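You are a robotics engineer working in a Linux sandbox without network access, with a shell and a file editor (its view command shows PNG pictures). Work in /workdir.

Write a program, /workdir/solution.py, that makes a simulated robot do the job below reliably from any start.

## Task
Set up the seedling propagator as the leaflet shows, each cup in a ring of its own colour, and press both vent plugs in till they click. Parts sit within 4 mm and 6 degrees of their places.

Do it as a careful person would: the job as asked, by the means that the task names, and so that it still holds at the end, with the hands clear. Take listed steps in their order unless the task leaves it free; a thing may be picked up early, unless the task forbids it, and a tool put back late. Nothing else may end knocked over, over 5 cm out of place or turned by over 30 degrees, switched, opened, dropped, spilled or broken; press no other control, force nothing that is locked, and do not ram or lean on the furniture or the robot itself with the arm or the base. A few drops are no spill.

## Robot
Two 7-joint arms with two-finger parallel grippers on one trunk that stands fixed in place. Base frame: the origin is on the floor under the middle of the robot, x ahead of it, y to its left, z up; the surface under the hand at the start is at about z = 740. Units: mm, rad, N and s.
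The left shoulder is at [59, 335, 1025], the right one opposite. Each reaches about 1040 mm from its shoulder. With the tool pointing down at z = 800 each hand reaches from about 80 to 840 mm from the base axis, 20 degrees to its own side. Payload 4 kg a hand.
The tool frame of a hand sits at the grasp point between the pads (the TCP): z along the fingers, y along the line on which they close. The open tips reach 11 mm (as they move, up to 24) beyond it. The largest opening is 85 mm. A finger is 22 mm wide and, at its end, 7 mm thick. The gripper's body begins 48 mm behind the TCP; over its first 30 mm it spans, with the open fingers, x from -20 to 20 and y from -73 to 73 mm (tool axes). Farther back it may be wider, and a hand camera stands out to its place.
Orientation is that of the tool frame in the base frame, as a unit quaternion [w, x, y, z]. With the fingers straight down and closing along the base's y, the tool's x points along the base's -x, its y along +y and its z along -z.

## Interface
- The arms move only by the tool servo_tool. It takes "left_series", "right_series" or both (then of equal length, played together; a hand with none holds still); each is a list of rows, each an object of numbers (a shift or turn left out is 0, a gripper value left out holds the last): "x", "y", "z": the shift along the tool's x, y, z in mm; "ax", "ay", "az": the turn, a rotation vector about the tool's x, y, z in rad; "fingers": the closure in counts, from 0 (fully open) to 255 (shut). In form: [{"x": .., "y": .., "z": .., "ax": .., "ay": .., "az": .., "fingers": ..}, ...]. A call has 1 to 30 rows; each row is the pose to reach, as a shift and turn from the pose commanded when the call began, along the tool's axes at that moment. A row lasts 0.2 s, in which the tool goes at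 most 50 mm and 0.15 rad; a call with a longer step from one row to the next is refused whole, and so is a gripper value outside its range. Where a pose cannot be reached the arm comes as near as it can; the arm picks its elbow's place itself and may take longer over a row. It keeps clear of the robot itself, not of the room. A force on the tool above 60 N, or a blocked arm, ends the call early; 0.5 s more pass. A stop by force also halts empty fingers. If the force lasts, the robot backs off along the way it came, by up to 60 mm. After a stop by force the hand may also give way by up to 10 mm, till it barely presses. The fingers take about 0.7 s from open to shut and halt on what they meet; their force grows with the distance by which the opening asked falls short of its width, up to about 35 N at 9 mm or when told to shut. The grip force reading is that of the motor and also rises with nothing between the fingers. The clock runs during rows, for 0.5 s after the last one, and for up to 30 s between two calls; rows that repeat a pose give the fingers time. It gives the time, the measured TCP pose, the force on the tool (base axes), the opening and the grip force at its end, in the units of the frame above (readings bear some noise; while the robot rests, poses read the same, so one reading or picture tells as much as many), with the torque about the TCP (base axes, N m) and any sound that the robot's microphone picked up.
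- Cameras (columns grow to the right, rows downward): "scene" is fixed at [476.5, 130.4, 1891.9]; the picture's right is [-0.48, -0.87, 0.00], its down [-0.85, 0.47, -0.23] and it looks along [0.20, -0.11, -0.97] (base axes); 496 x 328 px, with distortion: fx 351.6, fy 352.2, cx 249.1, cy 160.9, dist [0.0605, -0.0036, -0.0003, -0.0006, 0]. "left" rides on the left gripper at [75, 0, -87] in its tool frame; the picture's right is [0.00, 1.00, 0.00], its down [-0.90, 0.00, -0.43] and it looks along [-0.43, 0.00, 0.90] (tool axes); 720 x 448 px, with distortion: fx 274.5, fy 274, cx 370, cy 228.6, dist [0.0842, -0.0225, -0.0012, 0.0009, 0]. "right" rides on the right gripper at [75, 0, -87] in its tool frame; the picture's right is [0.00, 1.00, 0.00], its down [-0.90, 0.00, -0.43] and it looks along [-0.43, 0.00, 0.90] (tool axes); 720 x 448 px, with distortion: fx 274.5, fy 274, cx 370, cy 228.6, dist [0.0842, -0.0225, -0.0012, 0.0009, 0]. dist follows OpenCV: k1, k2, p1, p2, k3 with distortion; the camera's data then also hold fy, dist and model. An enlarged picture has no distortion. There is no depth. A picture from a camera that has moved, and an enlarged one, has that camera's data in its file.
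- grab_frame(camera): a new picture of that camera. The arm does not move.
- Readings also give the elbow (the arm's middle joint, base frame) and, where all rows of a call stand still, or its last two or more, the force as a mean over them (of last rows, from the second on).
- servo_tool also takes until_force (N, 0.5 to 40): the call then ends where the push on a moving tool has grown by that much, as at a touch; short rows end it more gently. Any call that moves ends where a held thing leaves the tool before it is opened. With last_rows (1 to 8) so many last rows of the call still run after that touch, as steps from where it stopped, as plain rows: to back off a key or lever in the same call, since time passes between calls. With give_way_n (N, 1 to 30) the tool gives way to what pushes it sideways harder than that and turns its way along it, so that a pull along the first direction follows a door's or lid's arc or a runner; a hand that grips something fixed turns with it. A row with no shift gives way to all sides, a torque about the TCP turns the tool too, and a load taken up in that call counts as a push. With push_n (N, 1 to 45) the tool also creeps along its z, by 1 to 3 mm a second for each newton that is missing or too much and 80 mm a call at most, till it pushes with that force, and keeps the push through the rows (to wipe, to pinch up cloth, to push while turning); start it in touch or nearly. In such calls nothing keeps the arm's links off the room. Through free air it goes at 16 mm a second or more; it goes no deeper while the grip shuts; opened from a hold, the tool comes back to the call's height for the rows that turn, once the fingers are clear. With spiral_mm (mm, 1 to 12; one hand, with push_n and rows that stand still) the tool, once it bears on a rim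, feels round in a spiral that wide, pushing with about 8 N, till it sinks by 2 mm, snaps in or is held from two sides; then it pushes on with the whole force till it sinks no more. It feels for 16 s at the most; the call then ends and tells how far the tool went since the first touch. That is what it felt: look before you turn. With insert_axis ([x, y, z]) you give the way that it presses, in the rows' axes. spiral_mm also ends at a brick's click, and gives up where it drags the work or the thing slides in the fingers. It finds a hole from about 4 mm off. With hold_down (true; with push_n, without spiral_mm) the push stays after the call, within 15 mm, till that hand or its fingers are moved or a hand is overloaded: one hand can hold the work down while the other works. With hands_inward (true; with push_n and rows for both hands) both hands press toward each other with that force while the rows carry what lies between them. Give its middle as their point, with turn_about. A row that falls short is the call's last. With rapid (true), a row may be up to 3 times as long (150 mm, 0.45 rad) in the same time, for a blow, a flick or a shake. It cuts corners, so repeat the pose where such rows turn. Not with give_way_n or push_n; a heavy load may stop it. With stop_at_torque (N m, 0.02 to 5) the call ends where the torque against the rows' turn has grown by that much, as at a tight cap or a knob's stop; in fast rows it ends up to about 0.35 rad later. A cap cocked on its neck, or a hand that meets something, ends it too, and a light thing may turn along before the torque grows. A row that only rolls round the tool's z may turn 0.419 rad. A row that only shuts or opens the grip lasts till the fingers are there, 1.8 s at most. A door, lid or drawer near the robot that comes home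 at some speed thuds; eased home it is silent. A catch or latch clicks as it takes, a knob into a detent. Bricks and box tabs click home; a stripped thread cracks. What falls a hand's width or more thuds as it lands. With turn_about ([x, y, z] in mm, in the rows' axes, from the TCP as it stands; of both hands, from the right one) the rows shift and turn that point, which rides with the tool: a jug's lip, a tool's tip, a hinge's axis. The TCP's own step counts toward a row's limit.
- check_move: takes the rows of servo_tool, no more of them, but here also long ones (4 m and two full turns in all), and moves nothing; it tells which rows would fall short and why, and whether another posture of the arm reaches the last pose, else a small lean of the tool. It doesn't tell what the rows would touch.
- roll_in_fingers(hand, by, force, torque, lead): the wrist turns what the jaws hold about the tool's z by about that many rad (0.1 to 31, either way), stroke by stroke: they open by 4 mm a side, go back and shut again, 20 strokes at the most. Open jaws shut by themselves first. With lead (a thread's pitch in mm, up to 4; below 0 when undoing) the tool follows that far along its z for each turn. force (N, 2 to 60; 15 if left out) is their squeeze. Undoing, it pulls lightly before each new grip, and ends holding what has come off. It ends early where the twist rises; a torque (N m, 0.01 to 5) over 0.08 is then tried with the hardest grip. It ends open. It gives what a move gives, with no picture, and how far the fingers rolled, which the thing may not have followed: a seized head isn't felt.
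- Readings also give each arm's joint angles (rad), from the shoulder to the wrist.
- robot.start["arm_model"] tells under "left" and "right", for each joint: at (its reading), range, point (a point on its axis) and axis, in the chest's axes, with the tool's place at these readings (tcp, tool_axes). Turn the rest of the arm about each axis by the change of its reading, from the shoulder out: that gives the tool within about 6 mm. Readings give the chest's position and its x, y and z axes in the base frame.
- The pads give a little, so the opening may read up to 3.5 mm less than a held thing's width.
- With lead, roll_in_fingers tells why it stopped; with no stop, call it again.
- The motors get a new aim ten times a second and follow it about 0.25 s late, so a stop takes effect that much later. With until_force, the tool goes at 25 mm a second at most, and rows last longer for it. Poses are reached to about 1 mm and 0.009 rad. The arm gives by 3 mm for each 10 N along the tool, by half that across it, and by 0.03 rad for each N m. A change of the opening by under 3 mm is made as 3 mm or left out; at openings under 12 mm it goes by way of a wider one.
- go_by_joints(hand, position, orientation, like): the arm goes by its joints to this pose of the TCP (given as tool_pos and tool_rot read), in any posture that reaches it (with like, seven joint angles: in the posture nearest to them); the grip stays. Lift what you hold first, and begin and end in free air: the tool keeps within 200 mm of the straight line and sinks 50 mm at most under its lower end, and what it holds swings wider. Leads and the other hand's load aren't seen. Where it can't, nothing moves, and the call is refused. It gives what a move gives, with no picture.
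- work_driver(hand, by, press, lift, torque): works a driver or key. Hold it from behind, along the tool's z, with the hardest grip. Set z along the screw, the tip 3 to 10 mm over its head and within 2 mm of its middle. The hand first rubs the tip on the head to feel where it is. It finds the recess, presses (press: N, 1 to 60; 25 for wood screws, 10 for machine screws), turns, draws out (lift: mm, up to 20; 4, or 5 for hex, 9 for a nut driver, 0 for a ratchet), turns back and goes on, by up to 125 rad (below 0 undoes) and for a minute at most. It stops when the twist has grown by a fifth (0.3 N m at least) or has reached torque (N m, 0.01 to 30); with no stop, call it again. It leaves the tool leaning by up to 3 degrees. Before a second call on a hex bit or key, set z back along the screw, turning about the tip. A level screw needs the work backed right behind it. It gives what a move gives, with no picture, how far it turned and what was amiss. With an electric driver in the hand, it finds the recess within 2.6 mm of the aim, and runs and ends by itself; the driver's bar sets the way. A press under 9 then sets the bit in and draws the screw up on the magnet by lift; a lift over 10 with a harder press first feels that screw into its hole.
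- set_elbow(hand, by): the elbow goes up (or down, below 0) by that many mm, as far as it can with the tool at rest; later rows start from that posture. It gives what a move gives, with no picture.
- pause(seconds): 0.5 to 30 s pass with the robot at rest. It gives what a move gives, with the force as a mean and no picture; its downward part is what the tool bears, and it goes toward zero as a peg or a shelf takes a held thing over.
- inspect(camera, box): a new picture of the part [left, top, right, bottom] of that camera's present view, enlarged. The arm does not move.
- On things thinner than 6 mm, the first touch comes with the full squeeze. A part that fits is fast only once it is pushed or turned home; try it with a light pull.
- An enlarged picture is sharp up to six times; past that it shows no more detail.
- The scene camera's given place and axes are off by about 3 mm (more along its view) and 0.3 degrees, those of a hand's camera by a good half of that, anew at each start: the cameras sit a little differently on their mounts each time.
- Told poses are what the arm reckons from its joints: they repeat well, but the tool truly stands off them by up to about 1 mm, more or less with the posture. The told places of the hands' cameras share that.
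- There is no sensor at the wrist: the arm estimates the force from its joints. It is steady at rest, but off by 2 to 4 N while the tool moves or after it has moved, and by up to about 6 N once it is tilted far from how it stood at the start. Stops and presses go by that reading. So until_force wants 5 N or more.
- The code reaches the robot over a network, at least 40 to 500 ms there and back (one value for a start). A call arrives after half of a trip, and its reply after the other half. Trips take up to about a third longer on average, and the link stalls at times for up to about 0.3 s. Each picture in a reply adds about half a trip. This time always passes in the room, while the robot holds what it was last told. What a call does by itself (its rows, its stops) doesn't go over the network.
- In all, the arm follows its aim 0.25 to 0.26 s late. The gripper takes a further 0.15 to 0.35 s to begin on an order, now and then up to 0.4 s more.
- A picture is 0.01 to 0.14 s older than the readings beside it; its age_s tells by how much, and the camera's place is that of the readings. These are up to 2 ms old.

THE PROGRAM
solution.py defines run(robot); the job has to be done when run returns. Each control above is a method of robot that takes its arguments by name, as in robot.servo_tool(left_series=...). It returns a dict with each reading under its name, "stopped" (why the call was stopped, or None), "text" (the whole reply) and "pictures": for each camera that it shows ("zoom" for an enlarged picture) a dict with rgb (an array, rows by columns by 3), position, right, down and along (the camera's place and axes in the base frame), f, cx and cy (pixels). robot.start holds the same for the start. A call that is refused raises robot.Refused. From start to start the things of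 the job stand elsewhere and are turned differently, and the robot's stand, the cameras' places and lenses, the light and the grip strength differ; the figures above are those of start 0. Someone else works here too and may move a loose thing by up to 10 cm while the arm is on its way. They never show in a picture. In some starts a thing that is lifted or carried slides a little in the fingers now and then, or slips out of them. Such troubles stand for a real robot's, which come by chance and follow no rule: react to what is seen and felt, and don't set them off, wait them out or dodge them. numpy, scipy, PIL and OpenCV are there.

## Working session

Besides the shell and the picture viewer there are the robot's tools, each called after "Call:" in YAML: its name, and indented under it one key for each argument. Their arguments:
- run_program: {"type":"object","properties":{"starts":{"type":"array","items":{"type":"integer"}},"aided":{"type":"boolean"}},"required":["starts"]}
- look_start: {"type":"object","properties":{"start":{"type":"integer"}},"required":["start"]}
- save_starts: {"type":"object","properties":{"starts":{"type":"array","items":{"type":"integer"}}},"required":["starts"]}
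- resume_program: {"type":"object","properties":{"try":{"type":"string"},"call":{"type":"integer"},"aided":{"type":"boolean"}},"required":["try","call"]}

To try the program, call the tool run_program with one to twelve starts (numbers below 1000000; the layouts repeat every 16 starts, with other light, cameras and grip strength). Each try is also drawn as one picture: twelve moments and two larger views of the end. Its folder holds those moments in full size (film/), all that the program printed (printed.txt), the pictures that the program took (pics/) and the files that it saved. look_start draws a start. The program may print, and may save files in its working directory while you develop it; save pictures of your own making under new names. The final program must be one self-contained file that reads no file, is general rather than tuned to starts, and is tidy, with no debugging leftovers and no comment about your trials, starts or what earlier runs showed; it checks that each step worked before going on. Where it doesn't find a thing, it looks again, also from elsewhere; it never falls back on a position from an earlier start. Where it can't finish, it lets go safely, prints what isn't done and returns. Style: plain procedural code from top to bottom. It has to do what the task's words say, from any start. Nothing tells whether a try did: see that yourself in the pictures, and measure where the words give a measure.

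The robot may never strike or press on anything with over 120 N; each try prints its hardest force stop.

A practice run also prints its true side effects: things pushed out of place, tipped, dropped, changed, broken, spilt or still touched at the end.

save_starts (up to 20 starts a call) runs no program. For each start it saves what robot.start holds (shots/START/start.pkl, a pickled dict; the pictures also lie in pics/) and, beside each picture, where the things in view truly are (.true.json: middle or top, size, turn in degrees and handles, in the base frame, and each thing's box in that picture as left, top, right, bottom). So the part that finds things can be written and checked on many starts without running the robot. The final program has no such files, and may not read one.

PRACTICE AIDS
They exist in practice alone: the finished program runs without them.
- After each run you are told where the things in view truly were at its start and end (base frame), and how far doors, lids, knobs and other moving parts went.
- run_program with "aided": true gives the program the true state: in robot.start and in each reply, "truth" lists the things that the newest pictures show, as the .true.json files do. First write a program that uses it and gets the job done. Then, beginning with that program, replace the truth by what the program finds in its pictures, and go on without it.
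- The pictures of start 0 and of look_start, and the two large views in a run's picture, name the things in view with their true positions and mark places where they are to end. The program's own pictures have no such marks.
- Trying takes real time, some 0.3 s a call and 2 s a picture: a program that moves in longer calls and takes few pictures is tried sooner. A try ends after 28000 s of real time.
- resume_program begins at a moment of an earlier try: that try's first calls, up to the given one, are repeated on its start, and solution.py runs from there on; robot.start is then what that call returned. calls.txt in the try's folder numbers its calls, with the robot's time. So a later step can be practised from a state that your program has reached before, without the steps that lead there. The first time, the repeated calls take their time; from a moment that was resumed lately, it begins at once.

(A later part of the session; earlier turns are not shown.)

```bash
cd /workdir; ls; wc -l aided.py; cat aided.py
```

```text
aided.py
devlib.py
dump.py
layouts.py
log.txt
meas.py
mont.py
pics
plantest.py
runs
shots
show.py
solution.py
src
start0
645 aided.py
import pickle
import cv2
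import numpy as np
from scipy.spatial.transform import Rotation

TABLE = 740.0
SHOULDER = {'left': np.array([59.0, 335.0, 1025.0]), 'right': np.array([59.0, -335.0, 1025.0])}
SIDE = {'left': 1, 'right': -1}
WRIST = 309.5
REACH = 718.0
SOCKETS = [(-99, 62.5), (99, 62.5), (-99, -62.5), (99, -62.5)]
RINGS = [(-66, 42), (0, 42), (66, 42), (-66, -42), (0, -42), (66, -42)]
RING_COL = ['red', 'white', 'yellow', 'yellow', 'white', 'red']
GRIP = {'leg': dict(width=15, low=17, ahead=4, wide=38, squeeze=255, r=11, h=45),
        'cup': dict(width=45, low=35.5, ahead=3, wide=63, squeeze=None, r=23, h=85),
        'plug': dict(width=26, low=6.5, ahead=3, wide=46, squeeze=255, r=13, h=19)}
S = {}
import builtins
OUT = open('log.txt', 'w')
def print(*a):
    builtins.print(*a, file=OUT, flush=True)
    if str(a[0]).startswith(('ENDED',)):
        builtins.print(*a)
LOG = []


def counts(width):
    return int(round(np.interp(width, [0, 8.8, 18.3, 35.3, 52.3, 68.5, 85], [255, 230, 200, 150, 100, 50, 0])))


def axes(az, tilt):
    return Rotation.from_euler('ZY', [az, -tilt], degrees=True).as_matrix() @ np.diag([1.0, -1.0, -1.0])


def unit(az):
    return np.array([np.cos(np.radians(az)), np.sin(np.radians(az)), 0.0])


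def up(h):
    return np.array([0.0, 0.0, h])


def wrap(a, period=360.0):
    return (a + period / 2) % period - period / 2


def tip(width):
    return np.sqrt(57.5 ** 2 - (width / 2 - 5.7) ** 2) - 33.0


def grip_tcp(foot, az, tilt, g):
    edge = np.asarray(foot, float) + up(g['low']) - g['ahead'] * unit(az)
    return edge - axes(az, tilt) @ [-11.0, 0.0, tip(g['width'])]


def stretch(hand, p, az, tilt):
    return np.linalg.norm(p - WRIST * axes(az, tilt)[:, 2] - SHOULDER[hand])


def tool_points(width):
    y0, zt, pts = width / 2, tip(width), []
    for back, half, thick in ((0, 11, 7), (9, 11, 9), (18, 11, 13), (28, 13, 18), (38, 14, 24), (50, 19, 32), (62, 20, 32)):
        for x in (-half, 0, half):
            for y in np.linspace(y0, y0 + thick, 2 if thick < 15 else 3):
                pts += [(x, y, zt - back), (x, -y, zt - back)]
    for z in (-55, -68):
        pts += [(x, y, z) for x in (-20, 20) for y in np.linspace(-1, 1, 11) * max(y0 + 31, 58)]
    for z in np.arange(-78, -311, -16):
        r = 40 if z > -130 else 48
        pts += [(r * np.cos(a), (64 if z > -90 else 48) * np.sin(a), z) for a in np.linspace(0, 2 * np.pi, 20, endpoint=False)]
    pts += [(x, y, z) for x in (55, 75, 100) for y in (-22, 0, 22) for z in (-80, -125)]
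    return np.array(pts, float)


def local(pose, pts):
    c, s, _ = unit(pose[2])
    d = np.asarray(pts, float)[..., :2] - pose[:2]
    return np.stack([d[..., 0] * c + d[..., 1] * s, d[..., 1] * c - d[..., 0] * s], -1)


def place(pose, uv, h=0.0):
    return np.r_[pose[:2], TABLE + h] + uv[0] * unit(pose[2]) + uv[1] * unit(pose[2] + 90)


def block(pose, half_u, half_v, top, radius=0.0):
    return (pose[0], pose[1], pose[2], half_u, half_v, radius, TABLE + top)


def obstacles(skip=()):
    W = S['world']
    b = W['base']
    out = [block(b, 130, 95, 18)]
    out += [block((*place(b, (0, v))[:2], b[2]), 130, 1.5, 30) for v in (-93.5, 93.5)]
    out += [block((*place(b, (u, 0))[:2], b[2]), 1.5, 95, 30) for u in (-128.5, 128.5)]
    out += [block((*place(b, (72, 180 + v + 100))[:2], b[2]), 220, 100, 50 + v * 1.7) for v in (0, 30, 60, 90, 120)]
    out += [block((*place(b, (705, 0))[:2], b[2]), 100, 2000, 2000)]
    if 'deck' not in skip:
        d = W['deck']
        out += [block(d, 110, 75, d[3] + 4), block(d, 25, 3, d[3] + 32)]
    if 'dome' not in skip:
        d = W['dome']
        out += [block(d, 125, 90, d[3] + 105), block(d, 30, 6, d[3] + 131)]
    for t in W['small']:
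        if not any(t is k for k in skip):
            pose, z = (*t['foot'][:2], 0), t['foot'][2] - TABLE
            if t['kind'] == 'cup':
                out += [block(pose, 0, 0, z + 50, 22.5), block(pose, 0, 0, z + 85, 18)]
            else:
                out.append(block(pose, 0, 0, z + GRIP[t['kind']]['h'], GRIP[t['kind']]['r']))
    return np.array(out, float)


def clearance(pts, obs):
    c, s = np.cos(np.radians(obs[:, 2])), np.sin(np.radians(obs[:, 2]))
    dx, dy = pts[:, None, 0] - obs[:, 0], pts[:, None, 1] - obs[:, 1]
    du = np.maximum(np.abs(dx * c + dy * s) - obs[:, 3], 0)
    dv = np.maximum(np.abs(dy * c - dx * s) - obs[:, 4], 0)
    side = np.maximum(np.hypot(du, dv) - obs[:, 5], 0)
    return np.hypot(side, np.maximum(pts[:, None, 2] - obs[:, 6], 0)).min()


def pose_cost(hand, p, az, tilt, width, obs, lift):
    far = max(stretch(hand, p, az, tilt), stretch(hand, p + up(lift), az, tilt))
    if far > REACH or stretch(hand, p, az, tilt) < 300:
        return np.inf
    wrist = p - WRIST * axes(az, tilt)[:, 2] - SHOULDER[hand]
    turn = abs(wrap(az - np.degrees(np.arctan2(wrist[1], wrist[0]))))
    if turn > 125:
        return np.inf
    pts = p + tool_points(width) @ axes(az, tilt).T
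    gap = clearance(pts, obs)
    return turn / 30 + max(far - 680, 0) / 15 + max(12 - gap, 0) * 0.5 + max(2 - gap, 0) * 20


def best_az(hand, foot, tilt, g, width, obs, lift):
    d = foot - SHOULDER[hand]
    radial = np.degrees(np.arctan2(d[1], d[0]))
    return min((pose_cost(hand, grip_tcp(foot, az, tilt, g), az, tilt, width, obs, lift), az)
               for az in radial + np.arange(-90, 91, 10))


def plan_round(thing, goal):
    g = GRIP[thing['kind']]
    obs = obstacles([thing])
    plans = []
    for hand in SIDE:
        for tilt in (25, 30, 35, 40, 45, 50, 55):
            c0, a0 = best_az(hand, thing['foot'], tilt, g, g['wide'], obs, 130)
            c1, a1 = best_az(hand, goal, tilt, g, g['width'] + 8, obs, 80)
            plans.append((c0 + c1 + abs(tilt - 35) / 6, hand, tilt, a0, a1))
    return min(plans)


KNOWN = {'stopped', 'text', 't', 'chest position', 'chest axes', 'truth', 'pictures'}


def note(r, hand, tag):
    extra = [(k, r[k]) for k in r if k not in KNOWN and not k.startswith(('left_', 'right_')) and 'allow' not in k]
    err = (np.array(r[hand + '_tool_pos']) - S[hand]['p']).round(1)
    print('  %.0f %s %s err%s F%s w%.1f g%.0f q6 %.2f' % (r['t'], tag, hand[0], err.tolist(), r[hand + '_ft_force'], r[hand + '_gripper_width'], r[hand + '_grip_force'], r[hand + '_joint angles'][5]), (r['stopped'] or '')[:150], [e for e in extra if not e[0].startswith('stopped')] or '')
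    watch(r)


def watch(r):
    S['truth'] = r.get('truth', [])
    seen = S.setdefault('seen', {})
    held = S.get('held')
    hk = held if isinstance(held, str) else held and held['kind']
    for t in S['truth']:
        c = np.array(t['centre'])
        hs = [h for h in SIDE if h in S and np.linalg.norm(c - measured(h)[0]) < 80 and hk and t['name'].endswith(hk)]
        if hs and S.get('carrying'):
            p, R = measured(hs[0])
            rel = R.T @ (c - p)
            if S.get('rel') is None:
                S['rel'] = (rel, t['tilt'])
            elif np.linalg.norm(rel - S['rel'][0]) > 2.2 and np.linalg.norm(rel - S['rel'][0]) < 30 or (np.linalg.norm(rel - S['rel'][0]) < 10 and abs(t['tilt'] - S['rel'][1]) > 2):
                print('SLID', t['name'], S['reply']['t'], 'tool frame', (rel - S['rel'][0]).round(1), 'tilt', t['tilt'], 'yaw', t['yaw'])
                S['rel'] = (rel, t['tilt'])


def measured(hand):
    r = S['reply']
    w, x, y, z = r[hand + '_tool_rot']
    return np.array(r[hand + '_tool_pos']), Rotation.from_quat([x, y, z, w]).as_matrix()


def play(hand, poses, fingers=None, tag='', **options):
    arm = S[hand]
    for first in range(0, len(poses), 30):
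        rows = []
        part = poses[first:first + 30]
        for p, R in part:
            shift = arm['R'].T @ (p - arm['p'])
            turn = Rotation.from_matrix(arm['R'].T @ R).as_rotvec()
            rows.append(dict(zip(('x', 'y', 'z', 'ax', 'ay', 'az'), map(float, np.r_[shift, turn]))))
            if fingers is not None:
                rows[-1]['fingers'] = fingers
        r = S['reply'] = S['robot'].servo_tool(**{hand + '_series': rows}, **options)
        arm['p'], arm['R'] = part[-1]
        note(r, hand, tag)
        if not r['stopped'] and len(poses) <= first + 30 and np.linalg.norm(measured(hand)[0] - arm['p']) > 1.3:
            S['reply'] = S['robot'].pause(seconds=0.5)
            note(S['reply'], hand, ' settle')
        p, R = measured(hand)
        if r['stopped'] or np.linalg.norm(p - arm['p']) > (1.5 if len(poses) <= first + 30 else 8):
            arm['p'], arm['R'] = p, R
        if r['stopped']:
            break
    return r


def path(p0, az0, tilt0, p1, az1, tilt1, step=35.0):
    n = int(max(1, np.ceil(np.linalg.norm(p1 - p0) / step + abs(az1 - az0) / 12 * 0.5), np.ceil(np.hypot(az1 - az0, tilt1 - tilt0) / 7)))
    w0, w1 = p0 - WRIST * axes(az0, tilt0)[:, 2], p1 - WRIST * axes(az1, tilt1)[:, 2]
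    out = []
    for f in np.linspace(0, 1, n + 1)[1:]:
        R = axes(az0 + f * (az1 - az0), tilt0 + f * (tilt1 - tilt0))
        p = w0 + f * (w1 - w0) + WRIST * R[:, 2]
        p[2] = p0[2] + f * (p1[2] - p0[2])
        out.append((p, R))
    return out


def go(hand, *stops, fingers=None, step=35.0, hold=1, tag='go', **options):
    arm = S[hand]
    poses, now = [], (arm['p'], arm['az'], arm['tilt'])
    for stop in stops:
        if not isinstance(stop, tuple):
            stop = (stop, now[1], now[2])
        poses += path(*now, *stop, step)
        now = stop
    arm['az'], arm['tilt'] = now[1:]
    return play(hand, poses + [poses[-1]] * hold, fingers, tag, **options)


def fingers(hand, c):
    arm = S[hand]
    return play(hand, [(arm['p'], arm['R'])], c, 'fingers')


def travel(hand, p, az, tilt, load=None, skip=(), fingers=None, margin=15):
    arm = S[hand]
    obs = obstacles(skip)
    pts = tool_points(85 if load is None else S['reply'][hand + '_gripper_width'])[::3]
    if load is not None:
        pts = np.vstack([pts, load])
    for z in np.arange(max(arm['p'][2], p[2]), 1100, 15):
        a, b = np.r_[arm['p'][:2], z], np.r_[p[:2], z]
        if all(clearance(q + pts @ R.T, obs) > margin for q, R in path(a, arm['az'], arm['tilt'], b, az, tilt, 15)):
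            break
    while p[2] < z and clearance(p + pts @ axes(az, tilt).T, obs) < margin * 0.6:
        p = p + up(5)
    stops = [s for s in (a if z > arm['p'][2] + 1 else None, (b, az, tilt), p if z > p[2] + 1 else None) if s is not None]
    return go(hand, *stops, fingers=fingers, hold=2, tag='travel z%.0f' % z)


def park(hand):
    arm = S[hand]
    p = np.array([480.0, 370.0 * SIDE[hand], 1000.0])
    if np.linalg.norm(arm['p'] - p) > 20:
        travel(hand, p, 0, 25, fingers=0)


def other(hand):
    return 'left' if hand == 'right' else 'right'


def project(pic, P):
    P = np.atleast_2d(P) - pic['position']
    z = P @ pic['along']
    x, y = P @ pic['right'] / z, P @ pic['down'] / z
    if 'dist' in pic:
        k1, k2, p1, p2, k3 = pic['dist']
        r2 = x * x + y * y
        g = 1 + r2 * (k1 + r2 * (k2 + r2 * k3))
        x, y = x * g + 2 * p1 * x * y + p2 * (r2 + 2 * x * x), y * g + p1 * (r2 + 2 * y * y) + 2 * p2 * x * y
    return np.c_[pic['cx'] + pic['f'] * x, pic['cy'] + pic.get('fy', pic['f']) * y]


def record(hand, pic, r, tag):
    watch(r)
    d = {k: v for k, v in pic.items() if k != 'rgb'}
    p, R = measured(hand)
    d.update(png=cv2.imencode('.png', pic['rgb'])[1].tobytes(), truth=r.get('truth'), tag=tag, hand=hand, p=p, R=R, width=S['reply'][hand + '_gripper_width'], az=S[hand]['az'], tilt=S[hand]['tilt'])
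    LOG.append(d)
    return pic


def snap(hand, tag):
    r = S['robot'].grab_frame(camera=hand)
    return record(hand, r['pictures'][hand], r, tag)


def zoom(hand, P, k, tag):
    p, R = measured(hand)
    pic = dict(S['robot'].start['pictures'][hand])
    p0, R0 = S['start'][hand]
    M = R @ R0.T
    pic.update(position=p + M @ (pic['position'] - p0), right=M @ pic['right'], down=M @ pic['down'], along=M @ pic['along'])
    H, W = pic['rgb'].shape[:2]
    u, v = project(pic, P)[0]
    w, h = W / k / 2, H / k / 2
    u, v = np.clip(u, w, W - w), np.clip(v, h, H - h)
    r = S['robot'].inspect(camera=hand, box=[int(u - w), int(v - h), int(u + w), int(v + h)])
    return record(hand, r['pictures']['zoom'], r, tag)


def update_from_truth():
    W = S['world']
    for t in S['truth']:
        kind = t['name'].split()[-1]
        if kind == 'leaflet':
            continue
        foot = np.array([t['centre'][0], t['centre'][1], t['foot_top_z'][0]])
        if kind in ('base', 'deck', 'dome'):
            new = np.array([foot[0], foot[1], t['yaw'], foot[2] - TABLE])
            if kind in W and np.linalg.norm(new[:2] - W[kind][:2]) > 4 and S.get('held') != kind:
                print('MOVED', kind, W[kind], new, S['reply']['t'])
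            W[kind] = new
        else:
            colour = t['name'].split()[0] if kind == 'cup' else None
            same = [k for k in W['small'] if k['kind'] == kind and k['colour'] == colour]
            near = min(same, key=lambda k: np.linalg.norm(k['foot'] - foot), default=None)
            if near is not None and (np.linalg.norm(near['foot'] - foot) < 20 or len(same) >= (4 if kind == 'leg' else 2)):
                if np.linalg.norm(near['foot'] - foot) > 4 and S.get('held') is not near:
                    print('MOVED', kind, near['foot'], foot, t['tilt'], S['reply']['t'])
                near['foot'] = foot
                near['tilt'] = t['tilt']
            else:
                W['small'].append(dict(kind=kind, colour=colour, foot=foot, done=False, tilt=t['tilt']))


def true_of(kind, near):
    c = [t for t in S['truth'] if t['name'].endswith(kind)]
    if not c:
        return None
    return min(c, key=lambda t: np.linalg.norm(np.array(t['centre']) - near))


def survey():
    for hand in SIDE:
        park(other(hand))
        s = SIDE[hand]
        for p, az, tilt in (((520, 350 * s - 40, 1020), 0, 27), ((740, 350 * s - 40, 1050), 0, 42), ((560, 60 * s - 40, 1020), 0, 30)):
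            go(hand, (np.array(p, float), az, tilt), hold=2)
            snap(hand, 'survey')
            update_from_truth()
        park(hand)


def cyl(foot, r, h, p, R):
    pts = [foot + r * unit(a) + up(z) for a in range(0, 360, 45) for z in (0, h / 2)] + [foot]
    return (np.array(pts) - p) @ R


def look_pose(hand, p, az, tilt):
    while stretch(hand, p, az, tilt) > REACH:
        p = p - 10 * unit(az)
    return p


def move_round(thing, goal_of):
    kind = thing['kind']
    g = GRIP[kind]
    for attempt in range(4):
        cost, hand, tilt, a0, a1 = plan_round(thing, goal_of())
        print(kind, thing['colour'], thing['foot'], '->', goal_of().round(1), 'plan', round(cost, 1), hand, tilt, round(a0), round(a1))
        park(other(hand))
        was = thing['foot'].copy()
        travel(hand, look_pose(hand, grip_tcp(was, a0, tilt, g) + up(110) - 30 * unit(a0), a0, tilt), a0, tilt, fingers=0)
        snap(hand, 'look ' + kind)
        update_from_truth()
        if np.linalg.norm(thing['foot'] - was) < 8:
            break
    p = grip_tcp(thing['foot'], a0, tilt, g)
    go(hand, p + up(80), p + up(g['h'] - g['low'] + 5), fingers=counts(g['wide']), hold=0)
    go(hand, p, step=10, until_force=8, tag='down')
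    snap(hand, 'at ' + kind)
    was = thing['foot'].copy()
    update_from_truth()
    if np.linalg.norm(thing['foot'] - was) > 8:
        go(hand, p + up(100))
        return False
    S['held'] = thing
    fingers(hand, g['squeeze'] or counts(g['width'] - 4))
    S['carrying'], S['rel'] = True, None
    watch(S['reply'])
    load = cyl(thing['foot'], g['r'], g['h'], p, axes(a0, tilt))
    goal = goal_of()
    q = grip_tcp(goal, a1, tilt, g)
    r = go(hand, p + up(40), step=15, tag='lift')
    if not r['stopped']:
        r = travel(hand, q + up(50) - (55 if kind == 'cup' else 40) * unit(a1), a1, tilt, load, [thing])
    def lost(r):
        if 'left' in (r['stopped'] or '').split('hand)')[-1] or r[hand + '_gripper_width'] < g['width'] - 3.5 or r[hand + '_grip_force'] < 6:
            S['carrying'] = False
            print('LOST', kind, r['t'], r['stopped'], r[hand + '_tool_pos'], r[hand + '_gripper_width'], r[hand + '_grip_force'], r.get('heard'))
            snap(hand, 'lost0')
            go(hand, S[hand]['p'] + up(80), fingers=0, hold=5)
            snap(hand, 'lost1')
            S['held'] = None
            update_from_truth()
            print('LOST at', thing)
            if thing['tilt'] > 10 or thing['foot'][2] > 741:
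                thing['done'] = True
                raise SystemError('toppled')
            return True
    if lost(r):
        return False
    zoom(hand, goal + up(25) - 22 * unit(a1), 2.2, 'over ' + kind)
    pm, Rm = measured(hand)
    t = true_of(kind, pm)
    expect = goal + (pm - q)
    off = np.array([t['centre'][0], t['centre'][1], t['foot_top_z'][0]]) - expect
    print('  in hand off', off.round(1), 'tilt', t['tilt'])
    if np.linalg.norm(off) > 2.5:
        print('OFF', kind, off.round(1), t['tilt'])
        q = q - off
    r = go(hand, np.r_[q[:2], S[hand]['p'][2]], q + up(40 if kind == 'cup' else 14), step=20)
    if lost(r):
        return False
    r = go(hand, q - up(6), step=4, until_force=5, hold=0, tag='set')
    if lost(r):
        return False
    print('  short of seat by', round(measured(hand)[0][2] - q[2], 1))
    S['carrying'] = False
    fingers(hand, counts(g['width'] + 8))
    go(hand, S[hand]['p'] + up(70), step=20)
    go(hand, look_pose(hand, q + up(100) - 30 * unit(a1), a1, tilt), fingers=0, hold=3)
    if kind == 'cup':
        snap(hand, 'after ' + kind)
    else:
        zoom(hand, goal + up(20), 3, 'after ' + kind)
    t = true_of(kind, goal)
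    if kind == 'plug':
        top = np.array([t['centre'][0], t['centre'][1], t['foot_top_z'][1]])
        q = grip_tcp(top, a1, tilt, dict(width=0, low=0, ahead=0))
        go(hand, q + up(50), q + up(6), fingers=255, hold=3)
        F0 = np.array(S['reply'][hand + '_ft_force'])
        r = go(hand, q - up(8), step=3, until_force=5, hold=0, tag='touch')
        print('  touch at', measured(hand)[0] - q)
        for i in range(14):
            F = np.array(r[hand + '_ft_force']) - F0
            arm = S[hand]
            d = up(-4) - 1.2 * unit(a1) + 0.2 * np.r_[F[:2], 0]
            r = S['reply'] = S['robot'].servo_tool(**{hand + '_series': [dict(zip('xyz', map(float, arm['R'].T @ d * k / 2))) for k in (1, 2)]})
            arm['p'] = arm['p'] + d
            print('  press', (measured(hand)[0] - q).round(1), (np.array(r[hand + '_ft_force']) - F0).round(1), r.get('heard'), r['stopped'])
            if r.get('heard') or r['stopped'] or r[hand + '_ft_force'][2] > 46:
                break
        go(hand, q + up(10), step=12)
        go(hand, look_pose(hand, q + up(90) - 30 * unit(a1), a1, tilt), fingers=0, hold=3)
        zoom(hand, goal + up(20), 3, 'pressed ' + kind)
        t = true_of(kind, goal)
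    print('  RESULT', kind, (np.array([t['centre'][0], t['centre'][1], t['foot_top_z'][0]]) - goal).round(1), t['tilt'])
    thing['foot'] = goal
    S['held'] = None
    thing['done'] = True
    return True


BIG = {'deck': dict(length=50, thick=6, low=7.5, half=(110, 75), seat=38, top=32),
       'dome': dict(length=60, thick=12, low=108.5, half=(125, 90), seat=18, top=131)}


def big_grip(kind, turn):
    b = BIG[kind]
    width = b['length'] if turn % 180 else b['thick']
    return dict(width=width, low=b['low'], ahead=2 if turn % 180 else 6, wide=width + 20)


def outline(kind, pose, z=0):
    hu, hv = BIG[kind]['half']
    uv = [(u, v) for u in np.linspace(-hu, hu, 11) for v in np.linspace(-hv, hv, 9)]
    return np.array([place(pose, k, z) for k in uv])


def big_cost(kind, hand, pose, turn, tilt, obs, lift, ref=None):
    g = big_grip(kind, turn)
    az = wrap(pose[2] + turn)
    return pose_cost(hand, grip_tcp(place(pose, (0, 0), pose[3]), az, tilt, g), az, tilt, g['wide'], obs, lift)


def plan_direct(kind, pose, goal, obs):
    plans = []
    for hand in SIDE:
        for tilt in range(25, 66, 5):
            for turn in (0, 90, 180, 270):
                c0 = big_cost(kind, hand, pose, turn, tilt, obs, 90)
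                if np.isfinite(c0):
                    for flip in (0, 180):
                        end = goal + [0, 0, flip, 0]
                        plans.append((c0 + big_cost(kind, hand, end, turn, tilt, obs, 90) + abs(tilt - 38) / 6, hand, tilt, turn, tuple(end)))
    return min(plans, default=(np.inf,))


def plan_relay(kind, pose, goal, obs):
    b = S['world']['base']
    spots = []
    for u in np.arange(-480, 481, 30):
        for v in np.arange(-160, 200, 30):
            for yaw in range(0, 180, 15):
                spot = np.array([*place(b, (u, v))[:2], yaw, 0])
                pts = outline(kind, spot)
                loc = local(b, pts)
                if np.abs(loc[:, 0]).max() < 585 and loc[:, 1].min() > -265 and clearance(pts, obs) > 20:
                    spots.append(spot)
    spots.sort(key=lambda s: np.linalg.norm(s[:2] - pose[:2]) / 100 + abs(wrap(s[2] - goal[2], 180)) / 30)
    best = (np.inf,)
    for spot in spots[:150]:
        second = plan_direct(kind, spot, goal, obs)[0]
        if np.isfinite(second):
            first = plan_direct(kind, pose, spot, obs)
            if first[0] + second < best[0]:
                best = (first[0] + second,) + first[1:]
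            if best[0] < 10:
                break
    return best


def move_big(kind):
    W, B = S['world'], BIG[kind]
    for attempt in range(4):
        goal = np.r_[W['base'][:3], B['seat']]
        obs = obstacles([kind])
        plan = plan_direct(kind, W[kind], goal, obs)
        final = plan[0] < 7.5 or (np.isfinite(plan[0]) and S.get('relayed') == kind)
        if not final:
            plan = plan_relay(kind, W[kind], goal, obs)
            S['relayed'] = kind
        print(kind, W[kind], 'final' if final else 'relay', plan)
        cost, hand, tilt, turn, end = plan
        end = np.array(end)
        g = big_grip(kind, turn)
        park(other(hand))
        was = W[kind].copy()
        a0, a1 = wrap(was[2] + turn), wrap(end[2] + turn)
        travel(hand, look_pose(hand, grip_tcp(place(was, (0, 0), was[3]), a0, tilt, g) + up(130) - 70 * unit(a0), a0, tilt), a0, tilt, fingers=0)
        snap(hand, 'look ' + kind)
        update_from_truth()
        if np.linalg.norm(W[kind] - was) < 8:
            break
    p = grip_tcp(place(W[kind], (0, 0), W[kind][3]), a0, tilt, g)
    go(hand, p + up(80), p + up(30), fingers=counts(g['wide']), hold=0)
    go(hand, p, step=10, until_force=8, tag='down')
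    snap(hand, 'at ' + kind)
    was = W[kind].copy()
    update_from_truth()
    if np.linalg.norm(W[kind] - was) > 8:
        go(hand, p + up(100))
        return False
    S['held'] = kind
    fingers(hand, 255)
    S['carrying'], S['rel'] = True, None
    watch(S['reply'])
    load = (outline(kind, W[kind], W[kind][3]) - p) @ axes(a0, tilt)
    q = grip_tcp(place(end, (0, 0), end[3]), a1, tilt, g)
    r = go(hand, p + up(20), step=10, tag='lift')
    if not r['stopped']:
        r = travel(hand, q + up({'deck': 30, 'dome': 90}[kind] if final else 20) - (60 * unit(a1) if final and kind == 'deck' else 0), a1, tilt, load, [kind], margin=12)
    snap(hand, 'over ' + kind)
    t = true_of(kind, q)
    if r['stopped'] or r[hand + '_gripper_width'] < g['width'] - 3.5:
        print('LOST', kind, r['t'], r['stopped'], r[hand + '_tool_pos'], r[hand + '_gripper_width'], r[hand + '_grip_force'], r.get('heard'), t)
        S['carrying'], S['held'] = False, None
        go(hand, S[hand]['p'] + up(80), fingers=0, hold=5)
        snap(hand, 'lost1')
        update_from_truth()
        if W[kind][3] > 1:
            raise SystemError('lost')
        return False
    pm, Rm = measured(hand)
    off = np.array([t['centre'][0], t['centre'][1], t['foot_top_z'][0]]) - (place(end, (0, 0), end[3]) + pm - q)
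    print('  in hand off', off.round(1), 'tilt', t['tilt'], 'yaw', wrap(t['yaw'] - end[2], 180))
    if np.linalg.norm(off) > 2.5:
        print('OFF', kind, off.round(1), t['tilt'])
        q = q - off
    go(hand, np.r_[q[:2], S[hand]['p'][2]], q + up(20), step=15, hold=2)
    snap(hand, 'near ' + kind)
    r = go(hand, q - up(5), step=3, until_force=7, hold=0, tag='set')
    print('  short of seat by', round(measured(hand)[0][2] - q[2], 1))
    S['carrying'] = False
    fingers(hand, counts(g['width'] + 12))
    go(hand, S[hand]['p'] + up(50), step=20)
    go(hand, look_pose(hand, q + up(120) - 70 * unit(a1), a1, tilt), fingers=0, hold=3)
    snap(hand, 'after ' + kind)
    update_from_truth()
    t = true_of(kind, q)
    print('  RESULT', kind, (W[kind] - end).round(1), t['tilt'])
    S['held'] = None
    return final


def job():
    W = S['world']
    survey()
    print(W)
    for uv in SOCKETS:
        def goal():
            return place(W['base'], uv, 4)
        while True:
            legs = [t for t in W['small'] if t['kind'] == 'leg' and not t['done']]
            leg = max(legs, key=lambda t: -uv[0] * t['foot'][1])
            if move_round(leg, goal):
                break
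    while not move_big('deck'):
        pass
    order = sorted(range(6), key=lambda i: -round(place(W['deck'], RINGS[i])[0] / 20))
    for i in order:
        def goal():
            return place(W['base'], RINGS[i], 9) if abs(wrap(W['deck'][2] - W['base'][2])) < 90 else place(W['base'], -np.array(RINGS[i]), 9)
        while True:
            cups = [t for t in W['small'] if t['colour'] == RING_COL[i] and not t['done']]
            if move_round(min(cups, key=lambda t: plan_round(t, goal())[0]), goal):
                break
    while not move_big('dome'):
        pass
    for u in (-75, 75):
        def goal():
            return place(W['dome'], (u, 0), W['dome'][3] + 111 - 3.5)
        while True:
            plugs = [t for t in W['small'] if t['kind'] == 'plug' and not t['done']]
            if move_round(min(plugs, key=lambda t: plan_round(t, goal())[0]), goal):
                break
    for hand in SIDE:
        park(hand)


def run(robot):
    S.update(robot=robot, reply=robot.start, world=dict(small=[]), start={})
    for hand in SIDE:
        p, R = S['start'][hand] = measured(hand)
        S[hand] = dict(p=p, R=R, az=-180.0 * SIDE[hand], tilt=0.0)
    try:
        for hand in SIDE:
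            p = np.array([480.0, 300.0 * SIDE[hand], 1020.0])
            go(hand, (p, -150.0 * SIDE[hand], 0.0), (p, 0.0, 0.0), (np.array([480.0, 370.0 * SIDE[hand], 1000.0]), 0.0, 25.0))
        job()
    except SystemError as e:
        print('ENDED', e)
        snap('left', 'end')
        snap('right', 'end')
    finally:
        pickle.dump(LOG, open('log.pkl', 'wb'))
```

```bash
cd /workdir; cat dump.py; cat mont.py; cat meas.py; cat layouts.py; cat plantest.py; ls runs; df -h . | tail -1
```

```text
import pickle,sys,cv2,numpy as np
def load(run):
    L=pickle.load(open(run+'/log.pkl','rb'))
    for d in L: d['rgb']=cv2.imdecode(np.frombuffer(d.pop('png'),np.uint8),1)
    return L
def montage(ims,labels,cols,out,scale=1.0):
    ims=[cv2.resize(i,None,fx=scale,fy=scale,interpolation=cv2.INTER_AREA) if scale!=1 else i for i in ims]
    H=max(i.shape[0] for i in ims); W=max(i.shape[1] for i in ims)
    rows=(len(ims)+cols-1)//cols
    m=np.zeros((rows*H,cols*W,3),np.uint8)
    for k,i in enumerate(ims):
        r,c=divmod(k,cols); m[r*H:r*H+i.shape[0],c*W:c*W+i.shape[1]]=i[...,::-1]
        cv2.putText(m,labels[k],(c*W+3,r*H+14),0,0.5,(255,0,255),1)
    cv2.imwrite(out,m)
if __name__=='__main__':
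    import glob
    L=load(glob.glob('runs/'+sys.argv[1]+'*')[0])
    if len(sys.argv)==2: print([(i,d['tag']) for i,d in enumerate(L)])
    else:
        idx=[]
        for a in sys.argv[2:]:
            if ':' in a: x,y=a.split(':'); idx+=list(range(len(L)))[int(x or 0):int(y) if y else None]
            else: idx.append(int(a))
        n=len(idx); cols=2 if n<=4 else 3 if n<=12 else 4
        montage([L[i]['rgb'] for i in idx],['%d %s'%(i,L[i]['tag']) for i in idx],cols,'pics/m0.png',{2:1,3:0.7,4:0.5}[cols])
import sys,cv2,numpy as np
# usage: mont.py out cols [r] files...
out=sys.argv[1]; cols=int(sys.argv[2]); fs=sys.argv[3:]
rot=False
if fs[0]=='r': rot=True; fs=fs[1:]
ims=[cv2.imread(f) for f in fs]
if rot: ims=[i[::-1,::-1].copy() for i in ims]
H=max(i.shape[0] for i in ims); W=max(i.shape[1] for i in ims)
rows=(len(ims)+cols-1)//cols
m=np.zeros((rows*H,cols*W,3),np.uint8)
for k,i in enumerate(ims):
    r,c=divmod(k,cols); m[r*H:r*H+i.shape[0],c*W:c*W+i.shape[1]]=i
    cv2.putText(m,fs[k].split('/')[-1],(c*W+3,r*H+14),0,0.5,(255,0,255),1)
cv2.imwrite(out,m)
import pickle,numpy as np,cv2
from devlib import proj
np.set_printoptions(precision=1,suppress=True)
def L(f): return pickle.load(open(f+'.pkl','rb'))
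def ray(p,u,v,rot=True):
    H,W=p['rgb'].shape[:2]
    if rot: u,v=W-1-u,H-1-v
    if 'dist' in p:
        K=np.array([[p['f'],0,p['cx']],[0,p['fy'],p['cy']],[0,0,1]])
        x,y=cv2.undistortPoints(np.array([[[u,v]]],float),K,np.array(p['dist'],float))[0,0]
    else: x,y=(u-p['cx'])/p['f'],(v-p['cy'])/p['f']
    d=p['along']+x*p['right']+y*p['down']
    return d/np.linalg.norm(d)
def onz(p,u,v,z,rot=True):
    d=ray(p,u,v,rot); return p['position']+d*(z-p['position'][2])/d[2]
def onvert(p,u,v,xy,rot=True):
    "intersection with vertical plane through xy facing camera; returns (lateral offset, z)"
    d=ray(p,u,v,rot); n=np.r_[np.array(xy)-p['position'][:2],0]; n/=np.linalg.norm(n)
    P=p['position']+d*((np.r_[xy,0]-p['position'])@n)/(d@n)
    return np.array([(P-np.r_[xy,0])@np.array([-n[1],n[0],0]),P[2]-740])
def tri(*obs):
    A=np.zeros((3,3));b=np.zeros(3)
    for p,u,v in obs:
        d=ray(p,u,v);M=np.eye(3)-np.outer(d,d);A+=M;b+=M@p['position']
    return np.linalg.solve(A,b)
def loc(P,c,yaw):
    a=np.radians(yaw);d=np.array(P[:2])-c
    return np.array([d[0]*np.cos(a)+d[1]*np.sin(a),-d[0]*np.sin(a)+d[1]*np.cos(a),P[2]-740])
import json,numpy as np
BASES={2:(773,5),3:(773,5),4:(823,-95),5:(773,-45),6:(773,-145),9:(823,5),11:(773,-95),13:(823,55)}
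def layout(s):
    th={}
    for c in ['scene','left','right']:
        for t in json.load(open(f'/workdir/shots/{s}/pics/000_{c}.true.json'))['things']: th[(t['name'],tuple(t['centre']))]=t
    th=list(th.values())
    if s in BASES: th.append(dict(name='propagator base',centre=[*BASES[s],755],yaw=-90,foot_top_z=[740,770],tilt=0))
    return th
import numpy as np,time
from layouts import layout
import aided as A
for s in range(16):
    A.S.update(world=dict(small=[]),truth=layout(s)); A.update_from_truth(); W=A.S['world']; out=[]; t0=time.time()
    for uv in A.SOCKETS:
        legs=[t for t in W['small'] if t['kind']=='leg' and not t['done']]
        if not legs: continue
        leg=max(legs,key=lambda t:-uv[0]*t['foot'][1]); goal=A.place(W['base'],uv,4)
        p=A.plan_round(leg,goal); out.append('%s%d:%.0f'%(p[1][0],p[2],p[0])); leg['foot']=goal; leg['done']=True
    def big(kind):
        for k in range(3):
            goal=np.r_[W['base'][:3],A.BIG[kind]['seat']]; obs=A.obstacles([kind])
            p=A.plan_direct(kind,W[kind],goal,obs); fin=np.isfinite(p[0])
            if not fin: p=A.plan_relay(kind,W[kind],goal,obs)
            if not np.isfinite(p[0]): out.append(kind+' FAIL'); W[kind]=goal; return
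            out.append('%s %s%d t%d:%.0f%s'%(kind,p[1][0],p[2],p[3],p[0],'' if fin else str(np.round(p[4][:3]).astype(int).tolist()))); W[kind]=np.array(p[4])
            if fin: return
    big('deck')
    for i in sorted(range(6), key=lambda i: -round(A.place(W['deck'], A.RINGS[i])[0] / 20)):
        goal=A.place(W['deck'],A.RINGS[i],9)
        cups=[t for t in W['small'] if t['colour']==A.RING_COL[i] and not t['done']]
        c=min(cups,key=lambda t:A.plan_round(t,goal)[0]); p=A.plan_round(c,goal); out.append('%s%d:%.0f'%(p[1][0],p[2],p[0])); c['foot']=goal; c['done']=True
    big('dome')
    for u in (-75,75):
        goal=A.place(W['dome'],(u,0),124.5)
        c=min([t for t in W['small'] if t['kind']=='plug' and not t['done']],key=lambda t:A.plan_round(t,goal)[0]); p=A.plan_round(c,goal); out.append('%s%d:%.0f'%(p[1][0],p[2],p[0])); c['foot']=goal; c['done']=True
    print(s,' '.join(out),'%.0fs'%(time.time()-t0),flush=True)
002_start3
003_start0
004_start0
005_start0
006_start0
007_start0
008_start0
009_start0
010_start1
010_start13
010_start2
010_start3
010_start6
010_start7
/dev/vda        252G  5.3G   76G   7% /
```

```bash
cd /workdir; ls runs/010_start6 runs/010_start7 | head -40; du -sh runs/* | head -20; grep -n -E "MOVED|SLID|RESULT|LOST|OFF|relay|final|stopped|force" runs/010_start6/log.txt | cut -c1-220 | head -70
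```

```text
runs/010_start6:
calls.txt
film
film.png
log.pkl
log.txt
pics
printed.txt
solution.py

runs/010_start7:
calls.txt
film
film.png
log.txt
pics
printed.txt
solution.py
1.2M	runs/002_start3
5.9M	runs/003_start0
30M	runs/004_start0
44M	runs/005_start0
17M	runs/006_start0
33M	runs/007_start0
85M	runs/008_start0
5.7M	runs/009_start0
4.8M	runs/010_start1
64M	runs/010_start13
58M	runs/010_start2
63M	runs/010_start3
56M	runs/010_start6
3.5G	runs/010_start7
23:  55 set l err[0.7, -0.1, 5.9] F[1.7, 1.9, 2.6] w14.9 g58 q6 0.52 stopped in row 5 (left hand): the force on the tool changed by as much as was asked; the commanded pose now lies on the row's line, as far along as th 
28:  RESULT leg [1.5 1.  0. ] 0
40:OFF leg [-1.  -1.1 -2.2] 0
43:  88 set r err[1.1, -0.1, 9.7] F[-2.2, -0.1, 1.3] w14.9 g58 q6 0.27 stopped in row 6 (right hand): the force on the tool changed by as much as was asked; the commanded pose now lies on the row's line, as far along as 
48:  RESULT leg [0.5 0.  0. ] 0
59:  114 set l err[0.2, -0.1, 5.9] F[-1.1, 1.4, 1.3] w14.9 g57 q6 0.17 stopped in row 5 (left hand): the force on the tool changed by as much as was asked; the commanded pose now lies on the row's line, as far along as t
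64:  RESULT leg [1.5 0.  0. ] 0
78:  147 set r err[0.9, 1.1, 9.9] F[-1.5, -0.3, 1.0] w14.9 g58 q6 -0.07 stopped in row 5 (right hand): the force on the tool changed by as much as was asked; the commanded pose now lies on the row's line, as far along as
83:  RESULT leg [ 0.5 -1.   0. ] 0
84:deck [ 917. -500.  -85.    0.] final (np.float64(1.8186336663759637), 'right', 40, 90, (np.float64(775.0), np.float64(-145.0), np.float64(-90.0), np.float64(38.0)))
102:  RESULT deck [ 0. -1.  0.  0.] 0
113:  203 set r err[0.9, 0.5, 7.0] F[-2.3, 1.1, 1.5] w44.4 g17 q6 0.35 stopped in row 12 (right hand): the force on the tool changed by as much as was asked; the commanded pose now lies on the row's line, as far along as
118:  RESULT cup [ 0. -1.  0.] 0
129:  229 set r err[0.5, -0.5, 6.1] F[-2.2, 1.4, 2.6] w44.9 g20 q6 0.31 stopped in row 12 (right hand): the force on the tool changed by as much as was asked; the commanded pose now lies on the row's line, as far along a
134:  RESULT cup [ 0. -1.  0.] 0
144:  256 set r err[0.6, 0.6, 6.3] F[-0.7, 0.2, 0.8] w43.9 g17 q6 0.26 stopped in row 12 (right hand): the force on the tool changed by as much as was asked; the commanded pose now lies on the row's line, as far along as
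149:  RESULT cup [ 0. -1.  0.] 0
160:  282 set r err[1.0, -0.1, 6.3] F[-3.5, 1.3, 3.5] w44.4 g17 q6 0.24 stopped in row 12 (right hand): the force on the tool changed by as much as was asked; the commanded pose now lies on the row's line, as far along a
165:  RESULT cup [ 2. -1.  0.] 0
175:  304 set r err[0.5, 0.1, 6.2] F[-1.7, 0.5, 2.3] w44.4 g18 q6 0.08 stopped in row 12 (right hand): the force on the tool changed by as much as was asked; the commanded pose now lies on the row's line, as far along as
181:  RESULT cup [ 1. -1.  0.] 0
192:  331 set r err[0.5, -0.4, 6.3] F[-2.6, 0.4, 3.9] w44.4 g19 q6 0.04 stopped in row 12 (right hand): the force on the tool changed by as much as was asked; the commanded pose now lies on the row's line, as far along a
198:  RESULT cup [-1. -1.  0.] 0
199:dome [ 908.  230. -178.    0.] relay (np.float64(9.649479341327217), 'left', 45, 180, (np.float64(856.0), np.float64(185.0), np.float64(120.0), np.float64(0.0)))
209:  367 set l err[0.2, -0.6, 5.2] F[0.8, 1.6, 2.0] w13.9 g58 q6 0.90 stopped in row 9 (left hand): the force on the tool changed by as much as was asked; the commanded pose now lies on the row's line, as far along as t
214:MOVED leg [839. -46. 744.] [809. -57. 745.] 89 371.7
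215:MOVED leg [ 713. -244.  744.] [ 700. -264.  743.] 82 371.7
216:MOVED leg [ 839. -244.  744.] [ 820. -255.  742.] 88 371.7
217:MOVED leg [714. -46. 744.] [689. -71. 740.] 79 371.7
218:MOVED deck [ 777. -146.  -90.   38.] [ 742. -168.  -85.   26.] 371.7
219:MOVED cup [819. -80. 749.] [780. -99. 744.] 0 371.7
220:MOVED cup [ 819. -146.  749.] [ 784. -165.  744.] 0 371.7
221:MOVED cup [ 818. -212.  749.] [ 788. -229.  744.] 0 371.7
222:MOVED cup [736. -80. 749.] [ 695. -107.  744.] 0 371.7
223:MOVED cup [ 735. -146.  749.] [ 702. -171.  744.] 0 371.7
224:MOVED cup [ 733. -212.  749.] [ 626. -279.  730.] 77 371.7
225:MOVED base [ 776. -145.  -90.    0.] [ 764. -153.  -86.    0.] 371.7
226:  RESULT dome [ 0. -1.  0.  0.] 0
227:dome [856. 184. 120.   0.] final (np.float64(4.37629754275457), 'right', 60, 270, (np.float64(764.0), np.float64(-153.0), np.float64(94.0), np.float64(18.0)))
240:SLID clear dome 398.3 tool frame [-0.8  0.2 -2.3] tilt 3 yaw 94.0
242:  401 set r err[-0.3, -0.3, 17.7] F[-2.6, 2.1, 1.6] w60.0 g56 q6 -0.49 stopped in row 5 (right hand): the force on the tool changed by as much as was asked; the commanded pose now lies on the row's line, as far along
243:SLID clear dome 401.2 tool frame [-0.5  0.8 -2. ] tilt 3 yaw 94.0
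248:  RESULT dome [2. 0. 0. 0.] 6
260:  426 set r err[0.9, 0.7, 19.4] F[-2.4, -0.2, 3.5] w25.7 g58 q6 0.36 stopped in row 3 (right hand): the force on the tool changed by as much as was asked; the commanded pose now lies on the row's line, as far along a
277:  press [ 0.8  0.3 -7.1] [1.  1.5 0.8] None stopped in row 2 (right hand): the arm was blocked; the commanded pose is now the measured one
281:  RESULT plug [6.8 0.8 3.5] 26
286:MOVED plug [ 771.23173553 -227.81730377  865.5       ] [ 778. -227.  869.] 26 460.7
294:  474 set l err[0.4, -0.3, 18.6] F[0.0, 2.2, 2.7] w25.9 g58 q6 0.23 stopped in row 3 (left hand): the force on the tool changed by as much as was asked; the commanded pose now lies on the row's line, as far along as 
310:  press [-0.3  0.2 -5.3] [-2.3 -1.7 -0.5] None stopped in row 2 (left hand): the arm was blocked (hand on something outside); the commanded pose is now the measured one
314:  RESULT plug [3.5 1.3 2.5] 26
```

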